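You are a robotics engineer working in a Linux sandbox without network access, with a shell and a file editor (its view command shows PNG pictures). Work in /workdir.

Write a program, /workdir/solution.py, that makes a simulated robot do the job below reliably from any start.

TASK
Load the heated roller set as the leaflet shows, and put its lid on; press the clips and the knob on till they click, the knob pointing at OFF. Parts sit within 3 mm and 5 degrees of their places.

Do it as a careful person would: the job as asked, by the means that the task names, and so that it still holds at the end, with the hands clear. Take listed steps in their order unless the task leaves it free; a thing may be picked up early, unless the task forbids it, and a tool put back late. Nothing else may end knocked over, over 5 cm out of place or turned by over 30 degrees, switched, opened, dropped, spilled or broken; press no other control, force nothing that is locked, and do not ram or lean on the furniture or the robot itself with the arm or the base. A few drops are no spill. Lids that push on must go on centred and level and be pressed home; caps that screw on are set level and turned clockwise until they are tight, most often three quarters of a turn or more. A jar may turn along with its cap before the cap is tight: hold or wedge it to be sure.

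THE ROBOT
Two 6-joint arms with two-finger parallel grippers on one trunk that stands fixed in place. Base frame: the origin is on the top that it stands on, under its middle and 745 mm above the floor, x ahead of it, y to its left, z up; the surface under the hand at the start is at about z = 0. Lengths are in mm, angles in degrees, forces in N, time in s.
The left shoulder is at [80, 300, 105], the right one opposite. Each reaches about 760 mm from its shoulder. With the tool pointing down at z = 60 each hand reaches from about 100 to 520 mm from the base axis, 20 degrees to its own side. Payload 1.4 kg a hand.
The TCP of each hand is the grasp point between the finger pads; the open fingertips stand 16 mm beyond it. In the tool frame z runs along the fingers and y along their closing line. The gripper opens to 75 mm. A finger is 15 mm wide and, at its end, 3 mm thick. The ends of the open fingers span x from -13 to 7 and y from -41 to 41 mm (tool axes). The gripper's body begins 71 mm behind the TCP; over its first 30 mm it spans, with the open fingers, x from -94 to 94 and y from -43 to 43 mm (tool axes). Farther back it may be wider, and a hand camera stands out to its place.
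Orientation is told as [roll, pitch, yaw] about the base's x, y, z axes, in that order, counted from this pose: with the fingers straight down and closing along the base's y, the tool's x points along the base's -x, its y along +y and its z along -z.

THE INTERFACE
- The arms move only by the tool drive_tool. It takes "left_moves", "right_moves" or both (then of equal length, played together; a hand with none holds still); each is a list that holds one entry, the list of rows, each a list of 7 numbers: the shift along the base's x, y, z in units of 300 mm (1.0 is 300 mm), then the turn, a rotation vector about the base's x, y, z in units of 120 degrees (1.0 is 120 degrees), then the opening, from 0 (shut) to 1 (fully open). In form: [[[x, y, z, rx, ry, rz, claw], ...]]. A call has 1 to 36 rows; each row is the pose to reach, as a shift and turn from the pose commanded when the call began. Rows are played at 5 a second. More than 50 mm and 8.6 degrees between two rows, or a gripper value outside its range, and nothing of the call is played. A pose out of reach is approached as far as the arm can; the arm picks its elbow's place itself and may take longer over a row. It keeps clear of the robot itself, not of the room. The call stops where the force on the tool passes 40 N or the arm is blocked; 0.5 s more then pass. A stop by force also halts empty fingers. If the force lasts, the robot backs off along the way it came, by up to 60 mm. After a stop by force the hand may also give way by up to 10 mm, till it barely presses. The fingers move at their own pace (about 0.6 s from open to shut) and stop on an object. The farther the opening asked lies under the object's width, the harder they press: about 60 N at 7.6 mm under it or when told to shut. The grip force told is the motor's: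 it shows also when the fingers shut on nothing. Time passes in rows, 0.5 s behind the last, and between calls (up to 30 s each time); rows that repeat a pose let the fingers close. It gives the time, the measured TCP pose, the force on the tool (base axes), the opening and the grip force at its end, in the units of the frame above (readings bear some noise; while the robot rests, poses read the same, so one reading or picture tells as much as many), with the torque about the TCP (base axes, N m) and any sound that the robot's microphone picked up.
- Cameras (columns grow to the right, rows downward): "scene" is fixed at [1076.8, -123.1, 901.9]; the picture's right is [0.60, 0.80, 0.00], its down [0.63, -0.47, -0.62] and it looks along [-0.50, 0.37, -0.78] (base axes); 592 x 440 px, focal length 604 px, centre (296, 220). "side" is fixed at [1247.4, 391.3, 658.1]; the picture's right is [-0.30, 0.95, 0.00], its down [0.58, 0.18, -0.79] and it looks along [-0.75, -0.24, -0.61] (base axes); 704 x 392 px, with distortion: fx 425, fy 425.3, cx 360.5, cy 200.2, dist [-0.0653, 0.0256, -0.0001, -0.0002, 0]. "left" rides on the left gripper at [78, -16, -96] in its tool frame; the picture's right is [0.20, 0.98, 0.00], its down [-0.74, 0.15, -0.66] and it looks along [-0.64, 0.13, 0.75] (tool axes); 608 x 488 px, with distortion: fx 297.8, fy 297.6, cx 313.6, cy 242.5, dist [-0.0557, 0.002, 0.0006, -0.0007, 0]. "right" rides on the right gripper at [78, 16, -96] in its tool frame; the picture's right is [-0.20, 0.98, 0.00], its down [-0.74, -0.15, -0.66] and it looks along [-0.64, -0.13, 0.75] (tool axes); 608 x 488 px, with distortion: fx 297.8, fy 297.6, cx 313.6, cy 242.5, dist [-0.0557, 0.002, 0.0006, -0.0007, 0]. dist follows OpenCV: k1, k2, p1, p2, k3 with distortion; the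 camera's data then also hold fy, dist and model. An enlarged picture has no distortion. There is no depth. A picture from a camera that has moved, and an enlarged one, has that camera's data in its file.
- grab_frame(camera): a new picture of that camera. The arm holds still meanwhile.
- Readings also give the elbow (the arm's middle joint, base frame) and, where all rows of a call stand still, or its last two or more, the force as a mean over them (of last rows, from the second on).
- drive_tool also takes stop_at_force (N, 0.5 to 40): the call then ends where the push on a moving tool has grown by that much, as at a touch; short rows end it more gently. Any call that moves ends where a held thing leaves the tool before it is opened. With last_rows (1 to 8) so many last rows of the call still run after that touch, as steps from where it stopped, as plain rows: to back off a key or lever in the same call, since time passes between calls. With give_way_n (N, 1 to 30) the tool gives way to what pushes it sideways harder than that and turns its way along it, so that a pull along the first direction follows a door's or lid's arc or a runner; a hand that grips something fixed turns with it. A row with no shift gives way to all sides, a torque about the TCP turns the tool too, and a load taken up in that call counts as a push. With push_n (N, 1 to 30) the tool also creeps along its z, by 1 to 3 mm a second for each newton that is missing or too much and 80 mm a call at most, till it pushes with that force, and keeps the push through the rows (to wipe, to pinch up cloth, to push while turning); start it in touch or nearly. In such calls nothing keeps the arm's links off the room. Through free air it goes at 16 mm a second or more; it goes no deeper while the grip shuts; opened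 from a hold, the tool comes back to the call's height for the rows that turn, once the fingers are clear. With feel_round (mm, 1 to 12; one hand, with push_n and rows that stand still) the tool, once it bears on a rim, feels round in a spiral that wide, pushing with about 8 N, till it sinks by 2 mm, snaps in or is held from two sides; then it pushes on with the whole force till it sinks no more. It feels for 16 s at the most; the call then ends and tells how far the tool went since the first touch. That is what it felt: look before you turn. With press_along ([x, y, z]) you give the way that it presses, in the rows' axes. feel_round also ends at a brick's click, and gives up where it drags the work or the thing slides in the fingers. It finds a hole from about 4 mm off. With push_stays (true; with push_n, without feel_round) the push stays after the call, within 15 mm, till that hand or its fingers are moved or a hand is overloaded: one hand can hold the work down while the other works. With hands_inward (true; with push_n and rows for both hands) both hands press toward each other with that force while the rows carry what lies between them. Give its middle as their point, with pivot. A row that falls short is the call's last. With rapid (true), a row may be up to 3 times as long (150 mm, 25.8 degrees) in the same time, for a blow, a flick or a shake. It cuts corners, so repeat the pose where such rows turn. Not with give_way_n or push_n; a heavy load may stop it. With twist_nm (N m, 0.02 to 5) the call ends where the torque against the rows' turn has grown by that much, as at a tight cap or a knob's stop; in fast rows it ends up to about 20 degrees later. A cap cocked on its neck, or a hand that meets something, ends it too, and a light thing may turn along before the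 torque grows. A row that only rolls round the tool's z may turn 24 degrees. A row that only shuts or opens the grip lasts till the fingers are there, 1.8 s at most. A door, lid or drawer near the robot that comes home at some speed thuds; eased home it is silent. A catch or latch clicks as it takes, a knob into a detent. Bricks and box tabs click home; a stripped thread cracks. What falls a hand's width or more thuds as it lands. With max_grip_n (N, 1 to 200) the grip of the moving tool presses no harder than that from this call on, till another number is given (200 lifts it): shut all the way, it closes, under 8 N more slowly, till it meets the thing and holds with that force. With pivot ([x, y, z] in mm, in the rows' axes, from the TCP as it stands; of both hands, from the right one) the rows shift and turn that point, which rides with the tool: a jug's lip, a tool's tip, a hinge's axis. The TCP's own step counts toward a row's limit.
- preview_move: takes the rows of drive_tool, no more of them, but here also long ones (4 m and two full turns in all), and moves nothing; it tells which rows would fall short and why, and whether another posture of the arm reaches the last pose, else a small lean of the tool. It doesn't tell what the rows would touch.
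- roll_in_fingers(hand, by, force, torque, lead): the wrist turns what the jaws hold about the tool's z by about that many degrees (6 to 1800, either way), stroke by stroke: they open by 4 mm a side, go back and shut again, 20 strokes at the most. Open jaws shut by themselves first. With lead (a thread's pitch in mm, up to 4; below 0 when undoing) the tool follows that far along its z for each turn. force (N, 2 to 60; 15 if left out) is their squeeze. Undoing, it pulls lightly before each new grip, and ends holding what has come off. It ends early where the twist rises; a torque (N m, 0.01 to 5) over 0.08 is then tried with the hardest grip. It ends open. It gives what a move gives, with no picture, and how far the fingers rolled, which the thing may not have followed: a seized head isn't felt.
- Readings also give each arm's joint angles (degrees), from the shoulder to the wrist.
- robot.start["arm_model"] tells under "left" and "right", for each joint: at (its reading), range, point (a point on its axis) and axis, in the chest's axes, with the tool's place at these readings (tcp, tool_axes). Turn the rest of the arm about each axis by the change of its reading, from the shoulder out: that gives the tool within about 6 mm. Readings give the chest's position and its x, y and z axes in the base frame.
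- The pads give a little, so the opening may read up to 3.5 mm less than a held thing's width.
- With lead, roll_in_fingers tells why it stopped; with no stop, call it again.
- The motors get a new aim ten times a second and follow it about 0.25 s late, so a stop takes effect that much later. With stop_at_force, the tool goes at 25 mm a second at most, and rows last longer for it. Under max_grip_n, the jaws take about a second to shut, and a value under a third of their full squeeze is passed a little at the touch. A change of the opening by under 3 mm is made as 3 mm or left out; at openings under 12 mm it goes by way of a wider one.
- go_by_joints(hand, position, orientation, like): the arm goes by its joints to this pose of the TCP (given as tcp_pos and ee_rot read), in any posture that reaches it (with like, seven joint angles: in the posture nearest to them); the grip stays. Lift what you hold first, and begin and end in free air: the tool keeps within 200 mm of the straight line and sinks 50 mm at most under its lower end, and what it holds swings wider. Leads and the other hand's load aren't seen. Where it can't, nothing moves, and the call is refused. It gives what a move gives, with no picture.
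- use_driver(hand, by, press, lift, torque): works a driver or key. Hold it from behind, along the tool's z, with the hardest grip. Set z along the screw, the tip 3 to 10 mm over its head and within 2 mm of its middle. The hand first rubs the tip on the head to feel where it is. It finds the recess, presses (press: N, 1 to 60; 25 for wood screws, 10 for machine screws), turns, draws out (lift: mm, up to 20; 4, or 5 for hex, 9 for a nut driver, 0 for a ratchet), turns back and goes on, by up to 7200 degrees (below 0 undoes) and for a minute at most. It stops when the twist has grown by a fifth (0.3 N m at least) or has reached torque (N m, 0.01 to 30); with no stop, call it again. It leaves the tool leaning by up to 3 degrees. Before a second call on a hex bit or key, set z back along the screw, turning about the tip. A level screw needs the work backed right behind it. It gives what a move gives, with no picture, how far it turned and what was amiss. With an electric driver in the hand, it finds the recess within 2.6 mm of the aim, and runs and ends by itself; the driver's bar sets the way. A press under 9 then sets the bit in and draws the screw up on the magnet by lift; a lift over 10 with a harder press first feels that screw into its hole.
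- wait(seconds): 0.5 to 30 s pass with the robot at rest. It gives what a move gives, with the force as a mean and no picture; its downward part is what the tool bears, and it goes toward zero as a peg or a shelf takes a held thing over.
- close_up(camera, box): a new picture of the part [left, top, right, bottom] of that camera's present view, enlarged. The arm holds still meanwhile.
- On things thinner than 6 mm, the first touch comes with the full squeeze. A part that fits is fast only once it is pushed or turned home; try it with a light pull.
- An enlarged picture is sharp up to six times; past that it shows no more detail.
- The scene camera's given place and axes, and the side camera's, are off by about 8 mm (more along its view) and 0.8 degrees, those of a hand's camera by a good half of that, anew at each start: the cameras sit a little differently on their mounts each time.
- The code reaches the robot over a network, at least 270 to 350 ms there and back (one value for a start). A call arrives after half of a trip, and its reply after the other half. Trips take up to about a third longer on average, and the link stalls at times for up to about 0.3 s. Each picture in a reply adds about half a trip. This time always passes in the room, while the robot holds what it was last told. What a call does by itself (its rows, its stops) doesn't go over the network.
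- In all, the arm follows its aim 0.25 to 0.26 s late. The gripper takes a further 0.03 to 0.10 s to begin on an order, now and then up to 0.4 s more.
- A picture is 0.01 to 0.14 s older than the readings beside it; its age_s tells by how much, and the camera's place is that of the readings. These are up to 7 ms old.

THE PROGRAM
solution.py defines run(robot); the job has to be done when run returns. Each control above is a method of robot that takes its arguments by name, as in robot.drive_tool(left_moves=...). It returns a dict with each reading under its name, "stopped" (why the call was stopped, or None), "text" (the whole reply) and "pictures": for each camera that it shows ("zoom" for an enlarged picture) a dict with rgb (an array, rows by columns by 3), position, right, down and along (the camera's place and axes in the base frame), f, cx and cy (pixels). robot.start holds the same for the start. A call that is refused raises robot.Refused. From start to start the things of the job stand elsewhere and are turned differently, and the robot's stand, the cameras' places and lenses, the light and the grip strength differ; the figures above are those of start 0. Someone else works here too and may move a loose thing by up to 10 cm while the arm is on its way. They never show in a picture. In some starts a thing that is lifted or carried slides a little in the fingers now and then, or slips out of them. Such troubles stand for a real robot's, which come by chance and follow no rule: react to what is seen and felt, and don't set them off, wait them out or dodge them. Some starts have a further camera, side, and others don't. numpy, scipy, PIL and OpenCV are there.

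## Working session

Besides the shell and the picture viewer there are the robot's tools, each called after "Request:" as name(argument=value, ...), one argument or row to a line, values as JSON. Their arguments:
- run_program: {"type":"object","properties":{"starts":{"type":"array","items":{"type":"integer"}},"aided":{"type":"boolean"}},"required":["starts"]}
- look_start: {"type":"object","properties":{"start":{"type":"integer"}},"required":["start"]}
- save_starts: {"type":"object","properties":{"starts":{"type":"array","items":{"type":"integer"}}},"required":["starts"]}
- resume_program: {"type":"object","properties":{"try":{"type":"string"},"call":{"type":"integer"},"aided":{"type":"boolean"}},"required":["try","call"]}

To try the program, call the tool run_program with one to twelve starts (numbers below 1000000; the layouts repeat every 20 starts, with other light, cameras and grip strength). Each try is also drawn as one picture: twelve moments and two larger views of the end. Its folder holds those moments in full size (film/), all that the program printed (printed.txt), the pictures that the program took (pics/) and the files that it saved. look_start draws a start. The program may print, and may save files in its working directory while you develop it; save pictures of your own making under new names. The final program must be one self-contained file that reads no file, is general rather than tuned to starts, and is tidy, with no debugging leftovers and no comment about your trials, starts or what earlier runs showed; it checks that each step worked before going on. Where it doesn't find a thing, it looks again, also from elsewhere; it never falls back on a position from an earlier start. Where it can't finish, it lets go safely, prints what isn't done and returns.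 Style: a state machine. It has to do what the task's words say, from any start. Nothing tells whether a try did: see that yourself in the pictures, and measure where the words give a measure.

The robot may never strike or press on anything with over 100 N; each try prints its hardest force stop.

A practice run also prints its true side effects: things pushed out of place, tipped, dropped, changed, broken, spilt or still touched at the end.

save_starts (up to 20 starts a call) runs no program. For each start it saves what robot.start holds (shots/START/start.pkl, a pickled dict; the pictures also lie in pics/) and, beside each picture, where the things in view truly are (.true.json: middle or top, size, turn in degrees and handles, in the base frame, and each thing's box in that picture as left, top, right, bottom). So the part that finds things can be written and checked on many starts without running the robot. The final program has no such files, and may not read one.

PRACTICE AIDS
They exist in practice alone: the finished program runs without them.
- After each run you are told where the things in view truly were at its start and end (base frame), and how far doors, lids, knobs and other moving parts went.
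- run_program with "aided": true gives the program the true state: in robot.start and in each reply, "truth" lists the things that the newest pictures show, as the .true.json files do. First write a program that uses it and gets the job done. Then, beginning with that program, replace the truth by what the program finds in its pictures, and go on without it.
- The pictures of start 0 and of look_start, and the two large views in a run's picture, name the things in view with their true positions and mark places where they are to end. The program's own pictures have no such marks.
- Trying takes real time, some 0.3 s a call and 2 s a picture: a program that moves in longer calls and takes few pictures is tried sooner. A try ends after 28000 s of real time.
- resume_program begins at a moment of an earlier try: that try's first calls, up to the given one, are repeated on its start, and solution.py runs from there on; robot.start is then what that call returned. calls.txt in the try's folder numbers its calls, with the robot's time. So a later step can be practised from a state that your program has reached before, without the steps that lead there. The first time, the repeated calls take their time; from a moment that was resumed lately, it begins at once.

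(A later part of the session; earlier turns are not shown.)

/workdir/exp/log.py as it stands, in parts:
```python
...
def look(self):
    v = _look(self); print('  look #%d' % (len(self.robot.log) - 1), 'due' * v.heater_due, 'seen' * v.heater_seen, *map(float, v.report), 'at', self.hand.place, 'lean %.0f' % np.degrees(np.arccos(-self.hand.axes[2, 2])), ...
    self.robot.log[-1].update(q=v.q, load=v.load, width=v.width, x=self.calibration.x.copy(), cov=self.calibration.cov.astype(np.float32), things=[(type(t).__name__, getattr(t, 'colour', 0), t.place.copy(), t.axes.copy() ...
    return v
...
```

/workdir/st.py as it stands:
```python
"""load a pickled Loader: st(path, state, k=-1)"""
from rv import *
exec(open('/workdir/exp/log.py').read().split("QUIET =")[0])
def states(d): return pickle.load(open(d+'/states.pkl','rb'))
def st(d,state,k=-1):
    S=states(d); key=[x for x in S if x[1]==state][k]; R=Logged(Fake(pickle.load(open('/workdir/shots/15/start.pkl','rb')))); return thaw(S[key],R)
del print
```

Request:
run_program(
  starts=[40,41,42,43,44,45,46,47,48,49,50,51],
  aided=true,
)

```text
start 40: the program ran to its end; ended at 1046 s after 534 calls; force stops 0; side effects: none; picture: runs/026_start40/film.png
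truly, at the start (base frame, mm): roller heater middle [552.0, 121.0, 53.0], turned -179.0 degrees; large roller middle [345.0, 258.0, 40.0], turned -179.0 degrees; large roller middle [280.0, 191.0, 40.0], turned -179.0 degrees; large roller middle [215.0, 124.0, 40.0], turned -179.0 degrees; roller lid middle [827.0, 166.0, 57.0], turned -89.0 degrees; large roller middle [348.0, 60.0, 40.0], turned -179.0 degrees; medium roller middle [279.0, 257.0, 40.0], turned -179.0 degrees; medium roller middle [214.0, 190.0, 40.0], turned -179.0 degrees; medium roller middle [347.0, 126.0, 40.0], turned -179.0 degrees; medium roller middle [282.0, 59.0, 40.0], turned -179.0 degrees; small roller middle [213.0, 256.0, 40.0], turned -179.0 degrees; small roller middle [346.0, 192.0, 40.0], turned -179.0 degrees; small roller middle [281.0, 125.0, 40.0], turned -179.0 degrees; small roller middle [217.0, 58.0, 40.0], turned -179.0 degrees; roller clip middle [670.0, 268.0, 27.0], turned -174.0 degrees; roller clip middle [610.0, 267.0, 27.0], turned 173.0 degrees
truly, at the end (base frame, mm): roller heater middle [512.0, 122.0, 53.0], turned -179.0 degrees; large roller middle [630.0, 72.0, 82.0], turned -123.0 degrees; large roller middle [578.0, 71.0, 82.0], turned 136.0 degrees; large roller middle [474.0, 70.0, 82.0], turned -123.0 degrees; roller lid middle [551.0, 122.0, 99.0], turned -179.0 degrees; large roller middle [526.0, 71.0, 82.0], turned 141.0 degrees; medium roller middle [629.0, 124.0, 82.0], turned -113.0 degrees; medium roller middle [473.0, 122.0, 82.0], turned -105.0 degrees; medium roller middle [577.0, 123.0, 82.0], turned -121.0 degrees; medium roller middle [525.0, 123.0, 82.0], turned -168.0 degrees; small roller middle [472.0, 174.0, 82.0], turned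 115.0 degrees; small roller middle [524.0, 174.0, 82.0], turned -168.0 degrees; small roller middle [576.0, 175.0, 82.0], turned -143.0 degrees; small roller middle [628.0, 175.0, 82.0], turned -144.0 degrees; roller clip middle [394.0, 151.0, 69.0], turned -179.0 degrees; roller clip middle [394.0, 117.0, 69.0], turned -179.0 degrees
t 1045.4 troubles ['the hand does not come to its place', 'left 0']

start 41: the program ran to its end; ended at 1502 s after 784 calls; force stops 0; side effects: none; picture: runs/026_start41/film.png
truly, at the start (base frame, mm): roller heater middle [553.0, 137.0, 53.0], turned 180.0 degrees; large roller middle [349.0, 278.0, 40.0], turned 180.0 degrees; large roller middle [283.0, 213.0, 40.0], turned 180.0 degrees; large roller middle [216.0, 147.0, 40.0], turned 180.0 degrees; roller lid middle [829.0, 175.0, 57.0], turned -90.0 degrees; large roller middle [348.0, 80.0, 40.0], turned 180.0 degrees; medium roller middle [283.0, 279.0, 40.0], turned 180.0 degrees; medium roller middle [217.0, 213.0, 40.0], turned 180.0 degrees; medium roller middle [348.0, 146.0, 40.0], turned 180.0 degrees; medium roller middle [282.0, 81.0, 40.0], turned 180.0 degrees; small roller middle [217.0, 279.0, 40.0], turned 180.0 degrees; small roller middle [349.0, 212.0, 40.0], turned 180.0 degrees; small roller middle [282.0, 147.0, 40.0], turned 180.0 degrees; small roller middle [216.0, 81.0, 40.0], turned 180.0 degrees; roller clip middle [674.0, 281.0, 27.0], turned -175.0 degrees; roller clip middle [614.0, 281.0, 27.0], turned 172.0 degrees
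truly, at the end (base frame, mm): roller heater middle [511.0, 138.0, 53.0], turned -180.0 degrees; large roller middle [628.0, 87.0, 82.0], turned -101.0 degrees; large roller middle [472.0, 86.0, 82.0], turned 146.0 degrees; large roller middle [576.0, 86.0, 82.0], turned -122.0 degrees; roller lid middle [551.0, 137.0, 99.0], turned -180.0 degrees; large roller middle [524.0, 86.0, 82.0], turned 153.0 degrees; medium roller middle [628.0, 138.0, 82.0], turned -124.0 degrees; medium roller middle [471.0, 138.0, 82.0], turned -117.0 degrees; medium roller middle [576.0, 138.0, 82.0], turned -116.0 degrees; medium roller middle [524.0, 138.0, 82.0], turned 154.0 degrees; small roller middle [472.0, 190.0, 82.0], turned 109.0 degrees; small roller middle [524.0, 190.0, 82.0], turned -178.0 degrees; small roller middle [576.0, 190.0, 82.0], turned -168.0 degrees; small roller middle [628.0, 190.0, 82.0], turned -146.0 degrees; roller clip middle [393.0, 168.0, 69.0], turned -179.0 degrees; roller clip middle [393.0, 134.0, 69.0], turned -179.0 degrees
t 1501.6 troubles ['left 0']

start 42: the program ran to its end; ended at 296 s after 149 calls; force stops 0; side effects: none; picture: runs/026_start42/film.png
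truly, at the start (base frame, mm): roller heater middle [548.0, 119.0, 53.0], turned 180.0 degrees; large roller middle [343.0, 260.0, 40.0], turned 180.0 degrees; large roller middle [277.0, 194.0, 40.0], turned 180.0 degrees; large roller middle [211.0, 129.0, 40.0], turned 180.0 degrees; roller lid middle [823.0, 159.0, 57.0], turned -90.0 degrees; large roller middle [343.0, 62.0, 40.0], turned 180.0 degrees; medium roller middle [277.0, 260.0, 40.0], turned 180.0 degrees; medium roller middle [211.0, 195.0, 40.0], turned 180.0 degrees; medium roller middle [343.0, 128.0, 40.0], turned 180.0 degrees; medium roller middle [277.0, 62.0, 40.0], turned 180.0 degrees; small roller middle [211.0, 261.0, 40.0], turned 180.0 degrees; small roller middle [343.0, 194.0, 40.0], turned 180.0 degrees; small roller middle [277.0, 128.0, 40.0], turned 180.0 degrees; small roller middle [211.0, 63.0, 40.0], turned 180.0 degrees; roller clip middle [668.0, 264.0, 27.0], turned -175.0 degrees; roller clip middle [608.0, 264.0, 27.0], turned 172.0 degrees
truly, at the end (base frame, mm): roller heater middle [548.0, 119.0, 53.0], turned 180.0 degrees; large roller middle [663.0, 67.0, 82.0], turned -118.0 degrees; large roller middle [317.0, 221.0, 26.0], turned 126.0 degrees; large roller middle [211.0, 129.0, 40.0], turned 180.0 degrees; roller lid middle [823.0, 159.0, 57.0], turned -90.0 degrees; large roller middle [282.0, 180.0, 40.0], turned 150.0 degrees; medium roller middle [277.0, 260.0, 40.0], turned 180.0 degrees; medium roller middle [211.0, 195.0, 40.0], turned 180.0 degrees; medium roller middle [343.0, 128.0, 40.0], turned 180.0 degrees; medium roller middle [277.0, 62.0, 40.0], turned 180.0 degrees; small roller middle [211.0, 261.0, 40.0], turned 180.0 degrees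; small roller middle [343.0, 194.0, 40.0], turned 180.0 degrees; small roller middle [277.0, 128.0, 40.0], turned 180.0 degrees; small roller middle [211.0, 63.0, 40.0], turned 180.0 degrees; roller clip middle [668.0, 264.0, 27.0], turned -175.0 degrees; roller clip middle [608.0, 264.0, 27.0], turned 172.0 degrees
t 296.1 troubles ['the arm was stopped: stopped in row 6 (left ', 'the large roller is not between the fingers ', 'the large roller is not between the fingers ', 'the large roller is not between the fingers ', 'the large roller is not between the fingers ', 'the large roller is not between the fingers ', 'the large roller is not between the fingers ', 'the large roller is not between the fingers ', 'the large roller is not between the fingers ', 'the large roller is not between the fingers ', 'the large roller is not between the fingers ', 'the large roller is not between the fingers ', 'left 17']

start 43: the program ran to its end; ended at 1013 s after 524 calls; force stops 0; side effects: none; picture: runs/026_start43/film.png
truly, at the start (base frame, mm): roller heater middle [549.0, 124.0, 53.0], turned -179.0 degrees; large roller middle [342.0, 260.0, 40.0], turned -179.0 degrees; large roller middle [277.0, 193.0, 40.0], turned -179.0 degrees; large roller middle [212.0, 126.0, 40.0], turned -179.0 degrees; roller lid middle [823.0, 168.0, 57.0], turned -89.0 degrees; large roller middle [345.0, 62.0, 40.0], turned -179.0 degrees; medium roller middle [276.0, 259.0, 40.0], turned -179.0 degrees; medium roller middle [211.0, 192.0, 40.0], turned -179.0 degrees; medium roller middle [344.0, 128.0, 40.0], turned -179.0 degrees; medium roller middle [279.0, 61.0, 40.0], turned -179.0 degrees; small roller middle [210.0, 258.0, 40.0], turned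 -179.0 degrees; small roller middle [343.0, 194.0, 40.0], turned -179.0 degrees; small roller middle [278.0, 127.0, 40.0], turned -179.0 degrees; small roller middle [213.0, 60.0, 40.0], turned -179.0 degrees; roller clip middle [666.0, 271.0, 27.0], turned -174.0 degrees; roller clip middle [606.0, 270.0, 27.0], turned 173.0 degrees
truly, at the end (base frame, mm): roller heater middle [509.0, 124.0, 53.0], turned -179.0 degrees; large roller middle [627.0, 75.0, 82.0], turned -119.0 degrees; large roller middle [523.0, 73.0, 82.0], turned -136.0 degrees; large roller middle [471.0, 72.0, 82.0], turned -120.0 degrees; roller lid middle [547.0, 124.0, 99.0], turned -179.0 degrees; large roller middle [575.0, 74.0, 82.0], turned 145.0 degrees; medium roller middle [626.0, 127.0, 82.0], turned -119.0 degrees; medium roller middle [522.0, 124.0, 82.0], turned -113.0 degrees; medium roller middle [574.0, 126.0, 82.0], turned -127.0 degrees; medium roller middle [469.0, 124.0, 82.0], turned -147.0 degrees; small roller middle [468.0, 175.0, 82.0], turned -125.0 degrees; small roller middle [521.0, 177.0, 82.0], turned -168.0 degrees; small roller middle [624.0, 178.0, 82.0], turned -164.0 degrees; small roller middle [572.0, 178.0, 82.0], turned -135.0 degrees; roller clip middle [390.0, 152.0, 69.0], turned -178.0 degrees; roller clip middle [391.0, 118.0, 69.0], turned -179.0 degrees
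t 1012.5 troubles ['left 0']

start 44: the program ran to its end; ended at 1458 s after 711 calls; force stops 3, the hardest at 40 N; side effects: none; picture: runs/026_start44/film.png
truly, at the start (base frame, mm): roller heater middle [553.0, 117.0, 53.0], turned -178.0 degrees; large roller middle [343.0, 249.0, 40.0], turned -178.0 degrees; large roller middle [280.0, 180.0, 40.0], turned -178.0 degrees; large roller middle [216.0, 112.0, 40.0], turned -178.0 degrees; roller lid middle [827.0, 167.0, 57.0], turned -88.0 degrees; large roller middle [351.0, 51.0, 40.0], turned -178.0 degrees; medium roller middle [277.0, 246.0, 40.0], turned -178.0 degrees; medium roller middle [214.0, 178.0, 40.0], turned -178.0 degrees; medium roller middle [348.0, 117.0, 40.0], turned -178.0 degrees; medium roller middle [285.0, 48.0, 40.0], turned -178.0 degrees; small roller middle [211.0, 244.0, 40.0], turned -178.0 degrees; small roller middle [346.0, 183.0, 40.0], turned -178.0 degrees; small roller middle [282.0, 114.0, 40.0], turned -178.0 degrees; small roller middle [219.0, 46.0, 40.0], turned -178.0 degrees; roller clip middle [668.0, 266.0, 27.0], turned -173.0 degrees; roller clip middle [608.0, 264.0, 27.0], turned 174.0 degrees
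truly, at the end (base frame, mm): roller heater middle [510.0, 116.0, 53.0], turned -177.0 degrees; large roller middle [629.0, 70.0, 82.0], turned -76.0 degrees; large roller middle [525.0, 65.0, 82.0], turned 149.0 degrees; large roller middle [577.0, 68.0, 82.0], turned -123.0 degrees; roller lid middle [850.0, 163.0, 57.0], turned -87.0 degrees; large roller middle [473.0, 62.0, 82.0], turned 130.0 degrees; medium roller middle [626.0, 122.0, 82.0], turned -74.0 degrees; medium roller middle [470.0, 114.0, 82.0], turned -116.0 degrees; medium roller middle [574.0, 119.0, 82.0], turned -119.0 degrees; medium roller middle [522.0, 117.0, 82.0], turned 151.0 degrees; small roller middle [468.0, 166.0, 82.0], turned 124.0 degrees; small roller middle [519.0, 168.0, 82.0], turned -173.0 degrees; small roller middle [623.0, 175.0, 82.0], turned -57.0 degrees; small roller middle [572.0, 171.0, 82.0], turned -143.0 degrees; roller clip middle [391.0, 140.0, 69.0], turned -177.0 degrees; roller clip middle [392.0, 106.0, 69.0], turned -177.0 degrees
t 1457.4 troubles ['the hand does not come to its place', 'the hand does not come to its place', 'the hand does not come to its place', 'the hand does not come to its place', 'the fingers did not close on the lid', 'the fingers did not close on the lid', 'the fingers did not close on the lid', 'the arm was stopped: stopped in row 8 (left ', 'the arm was stopped: stopped in row 4 (left ', 'the fingers did not close on the lid', 'the fingers did not close on the lid', 'the fingers did not close on the lid', 'the arm was stopped: stopped in row 5 (left ', 'the fingers did not close on the lid', 'the lid is out of reach', 'left 1']

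start 45: the program ran to its end; ended at 1025 s after 536 calls; force stops 0; side effects: none; picture: runs/026_start45/film.png
truly, at the start (base frame, mm): roller heater middle [544.0, 125.0, 53.0], turned 179.0 degrees; large roller middle [341.0, 268.0, 40.0], turned 179.0 degrees; large roller middle [274.0, 203.0, 40.0], turned 179.0 degrees; large roller middle [208.0, 138.0, 40.0], turned 179.0 degrees; roller lid middle [820.0, 162.0, 57.0], turned -91.0 degrees; large roller middle [339.0, 70.0, 40.0], turned 179.0 degrees; medium roller middle [275.0, 269.0, 40.0], turned 179.0 degrees; medium roller middle [208.0, 204.0, 40.0], turned 179.0 degrees; medium roller middle [339.0, 136.0, 40.0], turned 179.0 degrees; medium roller middle [273.0, 71.0, 40.0], turned 179.0 degrees; small roller middle [209.0, 270.0, 40.0], turned 179.0 degrees; small roller middle [340.0, 202.0, 40.0], turned 179.0 degrees; small roller middle [274.0, 137.0, 40.0], turned 179.0 degrees; small roller middle [207.0, 72.0, 40.0], turned 179.0 degrees; roller clip middle [666.0, 269.0, 27.0], turned -176.0 degrees; roller clip middle [606.0, 269.0, 27.0], turned 171.0 degrees
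truly, at the end (base frame, mm): roller heater middle [504.0, 126.0, 53.0], turned 179.0 degrees; large roller middle [620.0, 73.0, 82.0], turned -118.0 degrees; large roller middle [568.0, 74.0, 82.0], turned 140.0 degrees; large roller middle [464.0, 75.0, 82.0], turned -135.0 degrees; roller lid middle [541.0, 125.0, 99.0], turned 180.0 degrees; large roller middle [516.0, 74.0, 82.0], turned 134.0 degrees; medium roller middle [620.0, 125.0, 82.0], turned -109.0 degrees; medium roller middle [464.0, 126.0, 82.0], turned -109.0 degrees; medium roller middle [569.0, 126.0, 82.0], turned -125.0 degrees; medium roller middle [516.0, 126.0, 82.0], turned 150.0 degrees; small roller middle [465.0, 178.0, 82.0], turned -126.0 degrees; small roller middle [517.0, 178.0, 82.0], turned -177.0 degrees; small roller middle [569.0, 177.0, 82.0], turned -156.0 degrees; small roller middle [621.0, 177.0, 82.0], turned -148.0 degrees; roller clip middle [386.0, 158.0, 69.0], turned 179.0 degrees; roller clip middle [386.0, 124.0, 69.0], turned 180.0 degrees
t 1024.6 troubles ['things are not where they were', 'the fingers did not close on the lid', 'left 0']

start 46: the program ran to its end; ended at 1154 s after 593 calls; force stops 1, the hardest at 40 N; side effects: none; picture: runs/026_start46/film.png
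truly, at the start (base frame, mm): roller heater middle [546.0, 123.0, 53.0], turned 178.0 degrees; large roller middle [346.0, 269.0, 40.0], turned 178.0 degrees; large roller middle [278.0, 206.0, 40.0], turned 178.0 degrees; large roller middle [210.0, 142.0, 40.0], turned 178.0 degrees; roller lid middle [822.0, 154.0, 57.0], turned -92.0 degrees; large roller middle [339.0, 72.0, 40.0], turned 178.0 degrees; medium roller middle [280.0, 272.0, 40.0], turned 178.0 degrees; medium roller middle [212.0, 208.0, 40.0], turned 178.0 degrees; medium roller middle [341.0, 137.0, 40.0], turned 178.0 degrees; medium roller middle [273.0, 74.0, 40.0], turned 178.0 degrees; small roller middle [214.0, 274.0, 40.0], turned 178.0 degrees; small roller middle [344.0, 203.0, 40.0], turned 178.0 degrees; small roller middle [276.0, 140.0, 40.0], turned 178.0 degrees; small roller middle [207.0, 76.0, 40.0], turned 178.0 degrees; roller clip middle [671.0, 264.0, 27.0], turned -177.0 degrees; roller clip middle [611.0, 266.0, 27.0], turned 170.0 degrees
truly, at the end (base frame, mm): roller heater middle [503.0, 125.0, 53.0], turned 178.0 degrees; large roller middle [618.0, 69.0, 82.0], turned -126.0 degrees; large roller middle [566.0, 70.0, 82.0], turned 131.0 degrees; large roller middle [462.0, 74.0, 82.0], turned -143.0 degrees; roller lid middle [541.0, 122.0, 99.0], turned 178.0 degrees; large roller middle [513.0, 72.0, 82.0], turned 125.0 degrees; medium roller middle [620.0, 120.0, 82.0], turned -119.0 degrees; medium roller middle [463.0, 126.0, 82.0], turned -108.0 degrees; medium roller middle [568.0, 122.0, 82.0], turned -123.0 degrees; medium roller middle [516.0, 124.0, 82.0], turned 141.0 degrees; small roller middle [466.0, 178.0, 82.0], turned -128.0 degrees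; small roller middle [570.0, 174.0, 82.0], turned -171.0 degrees; small roller middle [621.0, 172.0, 82.0], turned -174.0 degrees; small roller middle [517.0, 176.0, 82.0], turned -142.0 degrees; roller clip middle [386.0, 159.0, 69.0], turned 178.0 degrees; roller clip middle [385.0, 125.0, 69.0], turned 178.0 degrees
t 1153.9 troubles ['the hand does not come to its place', 'the hand does not come to its place', 'the arm was stopped: stopped in row 3 (left ', 'left 0']

start 47: the program ran to its end; ended at 50 s after 22 calls; force stops 0; side effects: none; picture: runs/026_start47/film.png
truly, at the start (base frame, mm): roller heater middle [551.0, 112.0, 53.0], turned 180.0 degrees; large roller middle [347.0, 253.0, 40.0], turned 180.0 degrees; large roller middle [280.0, 187.0, 40.0], turned 180.0 degrees; large roller middle [214.0, 121.0, 40.0], turned 180.0 degrees; roller lid middle [826.0, 151.0, 57.0], turned -90.0 degrees; large roller middle [346.0, 55.0, 40.0], turned 180.0 degrees; medium roller middle [281.0, 253.0, 40.0], turned 180.0 degrees; medium roller middle [214.0, 187.0, 40.0], turned 180.0 degrees; medium roller middle [346.0, 121.0, 40.0], turned 180.0 degrees; medium roller middle [280.0, 55.0, 40.0], turned 180.0 degrees; small roller middle [215.0, 253.0, 40.0], turned 180.0 degrees; small roller middle [346.0, 187.0, 40.0], turned 180.0 degrees; small roller middle [280.0, 121.0, 40.0], turned 180.0 degrees; small roller middle [214.0, 55.0, 40.0], turned 180.0 degrees; roller clip middle [672.0, 257.0, 27.0], turned -175.0 degrees; roller clip middle [612.0, 257.0, 27.0], turned 172.0 degrees
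truly, at the end (base frame, mm): roller heater middle [551.0, 112.0, 53.0], turned 180.0 degrees; large roller middle [347.0, 253.0, 40.0], turned 180.0 degrees; large roller middle [280.0, 187.0, 40.0], turned 180.0 degrees; large roller middle [214.0, 121.0, 40.0], turned 180.0 degrees; roller lid middle [826.0, 151.0, 57.0], turned -90.0 degrees; large roller middle [346.0, 55.0, 40.0], turned 180.0 degrees; medium roller middle [281.0, 253.0, 40.0], turned 180.0 degrees; medium roller middle [214.0, 187.0, 40.0], turned 180.0 degrees; medium roller middle [346.0, 121.0, 40.0], turned 180.0 degrees; medium roller middle [280.0, 55.0, 40.0], turned 180.0 degrees; small roller middle [215.0, 253.0, 40.0], turned 180.0 degrees; small roller middle [346.0, 187.0, 40.0], turned 180.0 degrees; small roller middle [280.0, 121.0, 40.0], turned 180.0 degrees; small roller middle [214.0, 55.0, 40.0], turned 180.0 degrees; roller clip middle [672.0, 257.0, 27.0], turned -175.0 degrees; roller clip middle [612.0, 257.0, 27.0], turned 172.0 degrees
and.place, 'lean %.0f' % np.degrees(np.arccos(-self.hand.axes[2, 2])), 'heading %.0f' % bearing(self.hand.axes[:, 2]))
                                                                                           ~~~~~~~^~~~~~~~~~~~~~~
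TypeError: can't multiply sequence by non-int of type 'numpy.bool'

t 49.7 troubles ['EXC TypeError("can\'t multiply sequence by non-int of type \'numpy']

start 48: the program ran to its end; ended at 1131 s after 580 calls; force stops 0; side effects: none; picture: runs/026_start48/film.png
truly, at the start (base frame, mm): roller heater middle [547.0, 131.0, 53.0], turned 179.0 degrees; large roller middle [344.0, 274.0, 40.0], turned 179.0 degrees; large roller middle [277.0, 209.0, 40.0], turned 179.0 degrees; large roller middle [210.0, 144.0, 40.0], turned 179.0 degrees; roller lid middle [823.0, 166.0, 57.0], turned -91.0 degrees; large roller middle [341.0, 76.0, 40.0], turned 179.0 degrees; medium roller middle [278.0, 275.0, 40.0], turned 179.0 degrees; medium roller middle [211.0, 210.0, 40.0], turned 179.0 degrees; medium roller middle [342.0, 142.0, 40.0], turned 179.0 degrees; medium roller middle [275.0, 77.0, 40.0], turned 179.0 degrees; small roller middle [212.0, 276.0, 40.0], turned 179.0 degrees; small roller middle [343.0, 208.0, 40.0], turned 179.0 degrees; small roller middle [276.0, 143.0, 40.0], turned 179.0 degrees; small roller middle [209.0, 78.0, 40.0], turned 179.0 degrees; roller clip middle [669.0, 274.0, 27.0], turned -176.0 degrees; roller clip middle [609.0, 275.0, 27.0], turned 171.0 degrees
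truly, at the end (base frame, mm): roller heater middle [508.0, 133.0, 53.0], turned 179.0 degrees; large roller middle [624.0, 79.0, 82.0], turned -72.0 degrees; large roller middle [572.0, 80.0, 82.0], turned 139.0 degrees; large roller middle [468.0, 81.0, 82.0], turned -124.0 degrees; roller lid middle [546.0, 132.0, 99.0], turned 180.0 degrees; large roller middle [520.0, 81.0, 82.0], turned -125.0 degrees; medium roller middle [625.0, 131.0, 82.0], turned -55.0 degrees; medium roller middle [521.0, 132.0, 82.0], turned -125.0 degrees; medium roller middle [573.0, 132.0, 82.0], turned -124.0 degrees; medium roller middle [468.0, 133.0, 82.0], turned -130.0 degrees; small roller middle [469.0, 185.0, 82.0], turned -112.0 degrees; small roller middle [521.0, 184.0, 82.0], turned 179.0 degrees; small roller middle [573.0, 183.0, 82.0], turned -159.0 degrees; small roller middle [625.0, 182.0, 82.0], turned -137.0 degrees; roller clip middle [390.0, 165.0, 69.0], turned 179.0 degrees; roller clip middle [390.0, 131.0, 69.0], turned -180.0 degrees
t 1130.7 troubles ['the hand does not come to its place', 'the hand does not come to its place', 'left 0']

start 49: the program ran to its end; ended at 1045 s after 555 calls; force stops 0; side effects: none; picture: runs/026_start49/film.png
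truly, at the start (base frame, mm): roller heater middle [544.0, 128.0, 53.0], turned 179.0 degrees; large roller middle [341.0, 272.0, 40.0], turned 179.0 degrees; large roller middle [274.0, 207.0, 40.0], turned 179.0 degrees; large roller middle [207.0, 142.0, 40.0], turned 179.0 degrees; roller lid middle [819.0, 163.0, 57.0], turned -91.0 degrees; large roller middle [337.0, 74.0, 40.0], turned 179.0 degrees; medium roller middle [275.0, 273.0, 40.0], turned 179.0 degrees; medium roller middle [208.0, 208.0, 40.0], turned 179.0 degrees; medium roller middle [339.0, 140.0, 40.0], turned 179.0 degrees; medium roller middle [272.0, 75.0, 40.0], turned 179.0 degrees; small roller middle [209.0, 274.0, 40.0], turned 179.0 degrees; small roller middle [340.0, 206.0, 40.0], turned 179.0 degrees; small roller middle [273.0, 141.0, 40.0], turned 179.0 degrees; small roller middle [206.0, 76.0, 40.0], turned 179.0 degrees; roller clip middle [666.0, 271.0, 27.0], turned -176.0 degrees; roller clip middle [606.0, 272.0, 27.0], turned 171.0 degrees
truly, at the end (base frame, mm): roller heater middle [501.0, 131.0, 53.0], turned 179.0 degrees; large roller middle [617.0, 77.0, 82.0], turned -121.0 degrees; large roller middle [513.0, 79.0, 82.0], turned 142.0 degrees; large roller middle [461.0, 79.0, 82.0], turned -125.0 degrees; roller lid middle [547.0, 129.0, 103.0], turned 179.0 degrees; large roller middle [565.0, 78.0, 82.0], turned 152.0 degrees; medium roller middle [617.0, 130.0, 82.0], turned -129.0 degrees; medium roller middle [461.0, 131.0, 82.0], turned -122.0 degrees; medium roller middle [513.0, 131.0, 82.0], turned -175.0 degrees; medium roller middle [565.0, 130.0, 82.0], turned 179.0 degrees; small roller middle [461.0, 183.0, 82.0], turned -118.0 degrees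; small roller middle [514.0, 182.0, 82.0], turned -175.0 degrees; small roller middle [618.0, 181.0, 82.0], turned -162.0 degrees; small roller middle [566.0, 182.0, 82.0], turned -121.0 degrees; roller clip middle [383.0, 162.0, 69.0], turned -180.0 degrees; roller clip middle [383.0, 128.0, 69.0], turned -179.0 degrees
and.place, 'lean %.0f' % np.degrees(np.arccos(-self.hand.axes[2, 2])), 'heading %.0f' % bearing(self.hand.axes[:, 2]))
                                                                                           ~~~~~~~^~~~~~~~~~~~~~~
TypeError: can't multiply sequence by non-int of type 'numpy.bool'

t 1044.5 troubles ['the hand does not come to its place', 'the hand does not come to its place', 'EXC TypeError("can\'t multiply sequence by non-int of type \'numpy']

start 50: the program ran to its end; ended at 1025 s after 477 calls; force stops 0; side effects: none; picture: runs/026_start50/film.png
truly, at the start (base frame, mm): roller heater middle [554.0, 125.0, 53.0], turned -179.0 degrees; large roller middle [347.0, 262.0, 40.0], turned -179.0 degrees; large roller middle [282.0, 195.0, 40.0], turned -179.0 degrees; large roller middle [216.0, 128.0, 40.0], turned -179.0 degrees; roller lid middle [828.0, 169.0, 57.0], turned -89.0 degrees; large roller middle [349.0, 64.0, 40.0], turned -179.0 degrees; medium roller middle [281.0, 261.0, 40.0], turned -179.0 degrees; medium roller middle [216.0, 194.0, 40.0], turned -179.0 degrees; medium roller middle [348.0, 130.0, 40.0], turned -179.0 degrees; medium roller middle [283.0, 63.0, 40.0], turned -179.0 degrees; small roller middle [215.0, 260.0, 40.0], turned -179.0 degrees; small roller middle [347.0, 196.0, 40.0], turned -179.0 degrees; small roller middle [282.0, 129.0, 40.0], turned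 -179.0 degrees; small roller middle [217.0, 62.0, 40.0], turned -179.0 degrees; roller clip middle [671.0, 271.0, 27.0], turned -174.0 degrees; roller clip middle [611.0, 271.0, 27.0], turned 173.0 degrees
truly, at the end (base frame, mm): roller heater middle [554.0, 125.0, 53.0], turned -179.0 degrees; large roller middle [670.0, 75.0, 82.0], turned -118.0 degrees; large roller middle [619.0, 74.0, 82.0], turned 129.0 degrees; large roller middle [514.0, 72.0, 82.0], turned -125.0 degrees; roller lid middle [828.0, 169.0, 57.0], turned -89.0 degrees; large roller middle [566.0, 73.0, 82.0], turned 125.0 degrees; medium roller middle [669.0, 127.0, 82.0], turned -125.0 degrees; medium roller middle [513.0, 124.0, 82.0], turned -121.0 degrees; medium roller middle [565.0, 125.0, 82.0], turned -118.0 degrees; medium roller middle [617.0, 126.0, 82.0], turned 154.0 degrees; small roller middle [513.0, 176.0, 82.0], turned -126.0 degrees; small roller middle [565.0, 177.0, 82.0], turned -175.0 degrees; small roller middle [616.0, 178.0, 82.0], turned -146.0 degrees; small roller middle [669.0, 179.0, 82.0], turned -153.0 degrees; roller clip middle [436.0, 119.0, 69.0], turned -179.0 degrees; roller clip middle [436.0, 85.0, 69.0], turned -179.0 degrees
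t 1024.9 troubles ['the clip is out of reach', 'the clip is out of reach', 'the clip is out of reach', 'the clip is out of reach', 'the clip is out of reach', 'the clip is out of reach', 'the clip is out of reach', 'the clip is out of reach', 'the clip is out of reach', 'the clip is out of reach', 'the clip is out of reach', 'the clip is out of reach', 'the clip is out of reach', 'left 3']

start 51: the program ran to its end; ended at 1471 s after 700 calls; force stops 0; side effects: none; picture: runs/026_start51/film.png
truly, at the start (base frame, mm): roller heater middle [552.0, 132.0, 53.0], turned 178.0 degrees; large roller middle [351.0, 277.0, 40.0], turned 178.0 degrees; large roller middle [283.0, 213.0, 40.0], turned 178.0 degrees; large roller middle [215.0, 149.0, 40.0], turned 178.0 degrees; roller lid middle [828.0, 164.0, 57.0], turned -92.0 degrees; large roller middle [345.0, 79.0, 40.0], turned 178.0 degrees; medium roller middle [285.0, 279.0, 40.0], turned 178.0 degrees; medium roller middle [217.0, 215.0, 40.0], turned 178.0 degrees; medium roller middle [347.0, 145.0, 40.0], turned 178.0 degrees; medium roller middle [279.0, 81.0, 40.0], turned 178.0 degrees; small roller middle [219.0, 280.0, 40.0], turned 178.0 degrees; small roller middle [349.0, 211.0, 40.0], turned 178.0 degrees; small roller middle [281.0, 147.0, 40.0], turned 178.0 degrees; small roller middle [213.0, 83.0, 40.0], turned 178.0 degrees; roller clip middle [676.0, 273.0, 27.0], turned -177.0 degrees; roller clip middle [616.0, 275.0, 27.0], turned 170.0 degrees
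truly, at the end (base frame, mm): roller heater middle [509.0, 133.0, 53.0], turned 179.0 degrees; large roller middle [625.0, 80.0, 82.0], turned -102.0 degrees; large roller middle [521.0, 81.0, 82.0], turned -125.0 degrees; large roller middle [469.0, 82.0, 82.0], turned -125.0 degrees; roller lid middle [833.0, 162.0, 57.0], turned -92.0 degrees; large roller middle [573.0, 80.0, 82.0], turned 149.0 degrees; medium roller middle [522.0, 133.0, 82.0], turned 153.0 degrees; medium roller middle [626.0, 131.0, 82.0], turned 127.0 degrees; medium roller middle [469.0, 134.0, 82.0], turned -169.0 degrees; medium roller middle [574.0, 132.0, 82.0], turned 164.0 degrees; small roller middle [471.0, 186.0, 82.0], turned 135.0 degrees; small roller middle [523.0, 185.0, 82.0], turned -178.0 degrees; small roller middle [575.0, 184.0, 82.0], turned -153.0 degrees; small roller middle [627.0, 183.0, 82.0], turned -149.0 degrees; roller clip middle [392.0, 166.0, 69.0], turned -180.0 degrees; roller clip middle [391.0, 132.0, 69.0], turned -180.0 degrees
t 1470.8 troubles ['the hand does not come to its place', 'the hand does not come to its place', 'the hand does not come to its place', 'the fingers did not close on the lid', 'the fingers did not close on the lid', 'the lid is out of reach', 'the lid is out of reach', 'no lid was found', 'no lid was found', 'the lid is out of reach', 'no lid was found', 'the lid is out of reach', 'the lid is out of reach', 'no lid was found', 'the lid is out of reach', 'left 1']
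```

View /workdir/runs/026_start40/film.png

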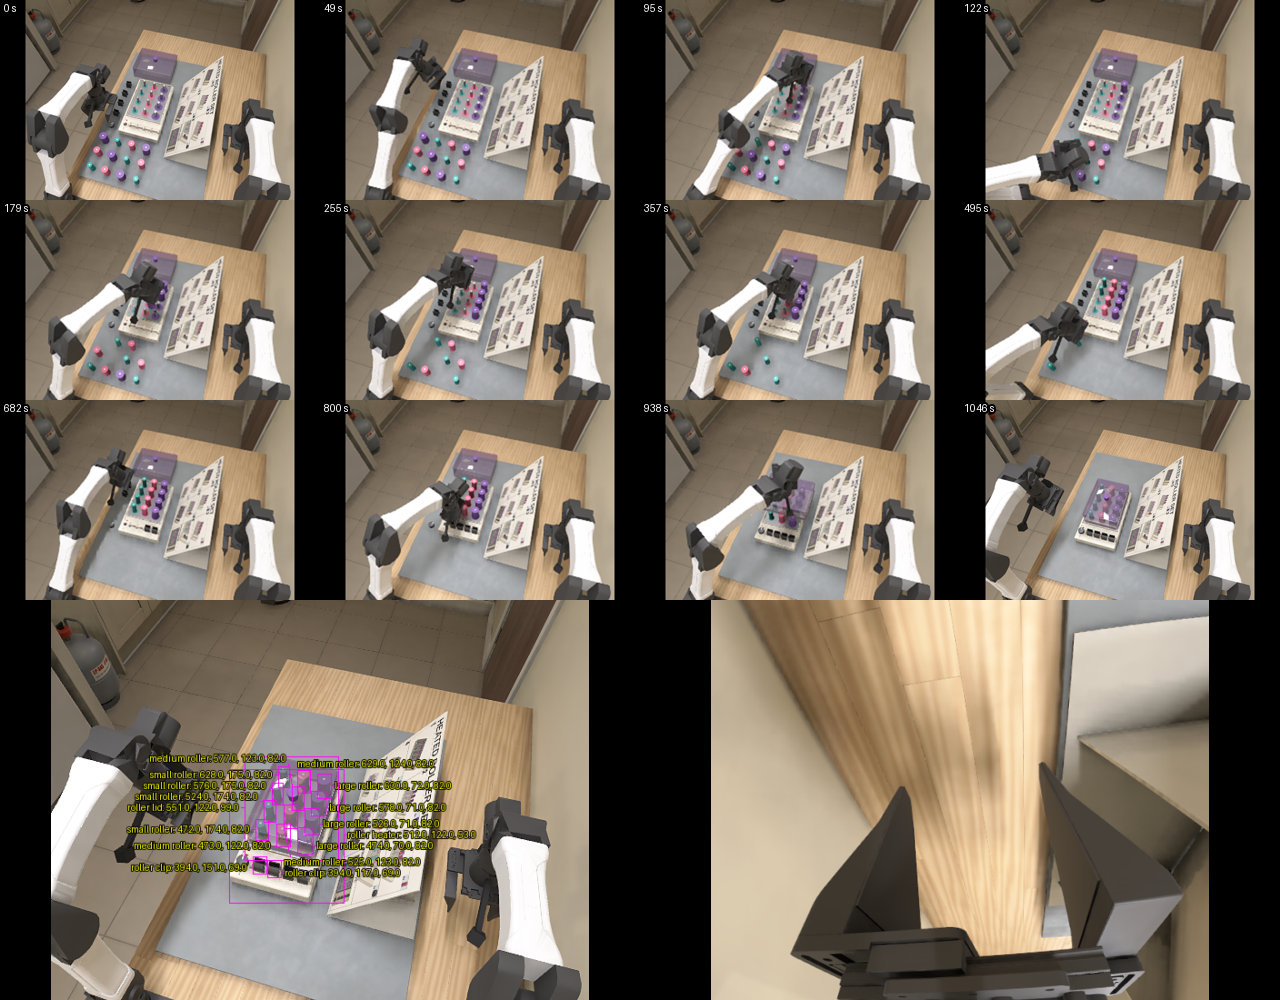

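```bash
cd /workdir; sed -i "s/'due' \* v.heater_due, 'seen' \* v.heater_seen/'due' * int(v.heater_due), 'seen' * int(v.heater_seen)/" exp/log.py; for n in 40 41 43 44 45 46 48 49 51; do echo "== $n"; grep -E '^stretch|^lid|did not close on the lid|STOPPED' runs/026_start$n/trace.txt | sed 's/\(\.[0-9]\)[0-9]*/\1/g' | cut -c1-110; done
```

```text
== 40
stretch 767.6 34 (82.0, 0.0, 4.0, 4.5, 3.9)
stretch 766.9 0 (82.0, 0.0, 4.0, 4.5, 4.3)
stretch 768.7 0 (82.0, 0.0, 4.0, 4.5, 3.8)
lid 0.8 [-0.9 -6.3  4.2] [  -0.3   -3.3 -179.5]
lid 0.7 [-0.1  0.8  1. ] [  -0.6    0.8 -179.6]
lid level [0.  0.6 0.8] [  -0.3    0.4 -179.6]
== 41
stretch 777.3 40 (84.0, -8.0, 1.0, 2.5, 3.3)
stretch 777.3 0 (84.0, -8.0, 1.0, 2.5, 3.5)
stretch 775.7 0 (82.0, 0.0, -0.5, 4.5, 5.0)
lid 0.7 [ 0.4 -4.1  3.8] [  -0.5   -3.2 -178.4]
lid 0.8 [7.2 2.4 4.4] [   2.5    0.8 -179.8]
lid 0.7 [ 5.7 -0.7  4.2] [ -2.7  -0.3 179.9]
lid 0.8 [-2.3  1.5  0.9] [  0.4  -0.5 179.9]
lid level [-2.2  1.3  0.8] [  0.2  -0.2 179.9]
lid 0.8 [6.5 1.3 4.4] [   2.5    0.6 -180. ]
lid 0.8 [-3.5  0.9  1. ] [  0.5  -0.5 179.9]
lid level [-3.4  0.9  0.9] [  0.3  -0.3 179.9]
lid 0.8 [ 7.9 -0.1  4.7] [   2.6    0.2 -179.7]
lid 0.8 [7.3 0.6 4.7] [   2.6    0.3 -179.9]
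lid 0.8 [-2.8  1.3  1.1] [  0.4  -0.6 179.7]
lid level [-2.7  1.2  1. ] [  0.2  -0.3 179.7]
lid 0.7 [ 6.9 -0.9  5. ] [ -2.6  -0.  179.2]
lid 0.7 [-0.8 -0.8  0.9] [  -0.3    0.4 -180. ]
lid level [-0.6 -0.9  0.7] [  0.1  -0.2 180. ]
== 43
stretch 775.3 40 (82.0, 0.0, -0.5, 4.5, 4.2)
stretch 774.6 0 (82.0, 0.0, -0.5, 4.5, 4.5)
stretch 773.7 0 (84.0, -8.0, 4.0, 2.5, 3.3)
lid 0.7 [-1.8 -0.4  1.3] [0.5 0.4 0.4]
lid level [-1.5 -0.7  0.9] [0.2 0.1 0.4]
== 44
stretch 767.9 34 (82.0, 0.0, 4.0, 4.5, 3.8)
stretch 767.3 0 (82.0, 0.0, 4.0, 4.5, 3.9)
stretch 768.7 0 (82.0, 0.0, 4.0, 4.5, 5.5)
grasp: the fingers did not close on the lid
stretch 775.1 0 (84.0, -8.0, 2.5, 2.5, 3.5)
stretch 778.8 0 (84.0, 0.0, -2.0, 4.5, 2.6)
grasp: the fingers did not close on the lid
stretch 781.8 0 (84.0, 0.0, -5.0, 2.5, 2.6)
stretch 790.5 0 (86.0, -8.0, -9.5, 4.5, 0.7)
grasp: the fingers did not close on the lid
stretch 783.4 0 (86.0, -8.0, -3.5, 2.5, -0.5)
stretch 783.1 0 (86.0, -8.0, -2.0, 2.5, 0.4)
STOPPED 611 stopped in row 8 (left hand): the force on the tool passed its limit at 40 N (the readings are fro
stretch: the arm was stopped: stopped in row 8 (left hand): the force on the tool passed its limit at 40 N (th
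stretch 782.5 0 (84.0, 0.0, -5.0, 2.5, 2.7)
stretch 784.5 0 (86.0, -8.0, -3.5, 2.5, 1.4)
STOPPED 626 stopped in row 4 (left hand): the force on the tool passed its limit at 40 N (the readings are fro
stretch 782.2 0 (84.0, 0.0, -5.0, 2.5, 2.3)
stretch 784.8 0 (86.0, -8.0, -3.5, 4.5, -0.5)
grasp: the fingers did not close on the lid
stretch 782.8 0 (84.0, -8.0, -5.0, 4.5, 2.3)
stretch 784.0 0 (86.0, -8.0, -3.5, 2.5, 1.2)
grasp: the fingers did not close on the lid
stretch 788.8 0 (86.0, -16.0, -8.0, 2.5, 0.1)
stretch 790.8 0 (86.0, -8.0, -9.5, 2.5, 1.5)
grasp: the fingers did not close on the lid
stretch 789.0 0 (86.0, -8.0, -9.5, 2.5, -0.2)
stretch 791.4 0 (88.0, -8.0, -8.0, 2.5, -2.7)
STOPPED 685 stopped in row 5 (left hand): the force on the tool passed its limit at 40 N (the readings are fro
stretch 789.7 0 (86.0, -16.0, -9.5, 4.5, -2.0)
stretch 792.2 0 (88.0, -16.0, -9.5, 4.5, -2.8)
grasp: the fingers did not close on the lid
stretch: the lid is out of reach
== 45
stretch 773.5 34 (82.0, 0.0, 2.5, 4.5, 3.1)
stretch 772.8 0 (82.0, 0.0, 2.5, 4.5, 3.9)
stretch 771.7 0 (82.0, 0.0, 4.0, 4.5, 4.2)
grasp: the fingers did not close on the lid
stretch 772.8 0 (82.0, 0.0, 2.5, 4.5, 4.1)
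stretch 771.0 0 (82.0, 0.0, 4.0, 4.5, 4.3)
lid 0.7 [-2.3  0.4  1.1] [0.8 0.5 0.8]
lid level [-2.   0.4  0.7] [0.4 0.2 0.4]
== 46
stretch 777.3 40 (84.0, -8.0, 1.0, 2.5, 3.7)
stretch 776.4 0 (84.0, -8.0, 1.0, 2.5, 3.7)
stretch 775.2 0 (82.0, 0.0, -0.5, 4.5, 4.8)
STOPPED 506 stopped in row 3 (left hand): the force on the tool passed its limit at 40 N (the readings are fro
stretch 776.7 0 (84.0, -8.0, 1.0, 2.5, 3.5)
stretch 774.7 0 (82.0, 0.0, -0.5, 4.5, 4.5)
lid 0.7 [-0.3 -3.6  4.2] [-2.1  0.3  1.3]
lid 0.7 [-0.7 -0.2  0.8] [0.4 0.4 0.2]
lid level [-0.6 -0.2  0.7] [0.2 0.2 0.1]
== 48
stretch 771.2 34 (82.0, 0.0, 4.0, 4.5, 3.7)
stretch 770.5 0 (82.0, 0.0, 4.0, 4.5, 4.2)
stretch 769.9 0 (82.0, 0.0, 4.0, 4.5, 4.3)
lid 0.7 [-1.4  1.2  1. ] [0.3 0.3 0.9]
lid level [-1.2  1.1  0.9] [0.1 0.2 0.9]
== 49
stretch 765.0 40 (80.0, 0.0, 4.0, 4.5, 8.2)
stretch 764.7 0 (80.0, 0.0, 4.0, 4.5, 8.4)
stretch 762.7 0 (80.0, 0.0, 4.0, 4.5, 8.4)
lid 0.8 [-2.1  0.3  0.9] [ 0.5  0.2 -0. ]
lid level [-2.1  0.1  0.8] [0.2 0.1 0. ]
lid 0.8 [ 8.7 -0.7  4.6] [ 0.4 -1.6 -0.5]
== 51
stretch 790.2 40 (86.0, -16.0, -8.0, 4.5, -0.0)
stretch 789.6 0 (86.0, -16.0, -8.0, 4.5, 0.1)
stretch 790.6 0 (86.0, -16.0, -8.0, 4.5, 0.2)
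grasp: the fingers did not close on the lid
stretch 791.9 0 (86.0, -16.0, -9.5, 4.5, 1.0)
stretch 792.4 0 (88.0, -16.0, -8.0, 2.5, -0.7)
grasp: the fingers did not close on the lid
stretch 794.8 0 (88.0, -16.0, -9.5, 4.5, -2.9)
stretch: the lid is out of reach
stretch: the lid is out of reach
stretch: the lid is out of reach
stretch: the lid is out of reach
stretch: the lid is out of reach
stretch: the lid is out of reach
```

```bash
cd /workdir && cat tr.py; cat dr.py; for n in 44 45 46; do echo "== $n"; awk '/\] stretch/{c++} c>=2' runs/026_start$n/trace.txt | head -22 | cut -c1-170; done
```

```text
import sys,re
run=sys.argv[1]; a,b=int(sys.argv[2]),int(sys.argv[3]); on=False
for l in open(f'runs/{run}/trace.txt'):
    m=re.match(r'\[(\d+) ',l) or re.match(r'\s+look #(\d+)',l)
    if m: on=a<=int(m[1])<=b
    if on: print(l.rstrip()[:150])
from st import *
def dump(run,a,b):
    L=pickle.load(open(f'runs/{run}/log.pkl','rb')); kin=Kinematics(L[0]); S=states('runs/'+run)
    key=max([k for k in S if k[0]<=a],key=lambda k:k[0]); ld=thaw(S[key],Logged(Fake(pickle.load(open('/workdir/shots/15/start.pkl','rb')))))
    aim=ld.arm.aim; p,R=kin.pose(aim)
    for i in range(key[0]+1,b+1):
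        l=L[i]
        if l['call']=='drive_tool':
            r=np.array(l['args']['left_moves'][0][-1]); p=p+300*r[:3]; R=spin(120*r[3:6])@R; c=kin.solve(p,R)[0]; q=np.array(l['left_joint angles'])[kin.USED]
            if i>=a: print(i,'n',len(l['args']['left_moves'][0]),'tcp',l['left_tcp_pos'],'lag',c-q,'d %.0f'%norm(p-l['left_tcp_pos']),'F',l['left_contact_force'],'w',l['left_gripper_width'],(l['stopped'] or '')[:50],l.get('heard') or '')
            if l['stopped']: p,R=kin.pose(q)
        elif l['call']=='go_by_joints':
            p=np.array(l['args']['position']); R=Rotation.from_euler('xyz',l['args']['orientation'],degrees=True).as_matrix()@turn(1,180).T
if __name__=='__main__':
    for a in sys.argv[1:]:
        run,x,y=a.split(':'); print(run); dump(run,int(x),int(y))
== 44
[557 1087s] stretch
  look #559  seen 56.0 0.98 1.3 at [632.9 211.3 174.9] lean 48 heading -20
stretch 767.3142094911045 0 (82.0, 0.0, 4.0, 4.5, 3.9199701685497814)
  look #561   0.0 0.0 0.0 at [719.6 187.5 162.1] lean 60 heading -9
stretch 768.7845313369362 0 (82.0, 0.0, 4.0, 4.5, 5.549992625441433)
[565 1111s] grasp
grasp: the fingers did not close on the lid
[569 1118s] recover
[571 1124s] search
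  look #573 due seen 109.0 0.98 2.5 at [532.4 136.9 209. ] lean 44 heading -0
[573 1128s] choose
[573 1128s] stretch
  look #575  seen 41.0 1.0 2.8 at [645.  212.5 172. ] lean 49 heading -19
stretch 775.1012541702456 0 (84.0, -8.0, 2.5, 2.5, 3.512856760038048)
  look #577   1.0 0.0 0.0 at [728.9 184.1 161.6] lean 62 heading -9
stretch 778.8089865347946 0 (84.0, 0.0, -2.0, 4.5, 2.6569337628664442)
[581 1150s] grasp
grasp: the fingers did not close on the lid
[585 1157s] recover
[587 1162s] search
  look #589 due seen 193.0 0.95 3.0 at [560.3 296.1 216.3] lean 43 heading -35
[589 1166s] choose
== 45
[474 886s] stretch
  look #476  seen 62.0 0.98 0.9 at [638.7 206.1 162.2] lean 47 heading -20
stretch 772.8455079396235 0 (82.0, 0.0, 2.5, 4.5, 3.999158429720424)
  look #478   0.0 0.0 0.0 at [724.5 182.8 185.9] lean 64 heading -10
stretch 771.7138819395217 0 (82.0, 0.0, 4.0, 4.5, 4.2645973149399055)
[480 904s] grasp
grasp: the fingers did not close on the lid
[484 911s] recover
[486 916s] search
  look #488 due seen 203.0 0.98 1.0 at [558.6 294.9 207. ] lean 41 heading -36
[488 920s] choose
[488 920s] stretch
  look #490  seen 70.0 0.99 2.5 at [632.8 202.3 166.4] lean 47 heading -20
stretch 772.8489260423698 0 (82.0, 0.0, 2.5, 4.5, 4.108448818220552)
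  look #492   0.0 0.0 0.0 at [720.  185.8 183.6] lean 62 heading -9
stretch 771.006636493815 0 (82.0, 0.0, 4.0, 4.5, 4.320187560952462)
[495 940s] grasp
[497 944s] carry
[497 944s] set_down
  look #506 due seen 167.0 0.75 0.4 at [423.6 143.8 274.4] lean 40 heading -20
[506 964s] choose
[506 964s] approach
== 46
[496 946s] stretch
  look #498  seen 45.0 1.0 1.2 at [639.2 187.7 177.5] lean 49 heading -20
stretch 776.4313775787323 0 (84.0, -8.0, 1.0, 2.5, 3.7413802200384225)
  look #500   0.0 0.0 0.0 at [725.6 166.  182. ] lean 64 heading -11
stretch 775.2279266738431 0 (82.0, 0.0, -0.5, 4.5, 4.887786930724417)
[504 968s] grasp
STOPPED 506 stopped in row 3 (left hand): the force on the tool passed its limit at 40 N (the readings are from after the stop); the commanded pose is now the measured on
grasp: the arm was stopped: stopped in row 3 (left hand): the force on the tool passed its limit at 40 N (the readings are from after the stop); the commanded pose is now
[506 971s] recover
[508 976s] search
  look #512 due seen 121.0 0.98 7.1 at [530.5 138.8 199.4] lean 43 heading 1
[512 983s] choose
[512 983s] stretch
  look #514  seen 66.0 0.97 3.2 at [636.9 192.1 163.5] lean 47 heading -20
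stretch 776.7915681138335 0 (84.0, -8.0, 1.0, 2.5, 3.5624694674641546)
  look #516   0.0 0.0 0.0 at [726.3 166.5 178. ] lean 64 heading -11
stretch 774.7020200251781 0 (82.0, 0.0, -0.5, 4.5, 4.521877764968053)
[520 1005s] grasp
[525 1014s] carry
[525 1014s] set_down
  look #534 due seen 165.0 0.64 1.5 at [424.6 136.8 271.6] lean 39 heading -21
[534 1035s] choose
```

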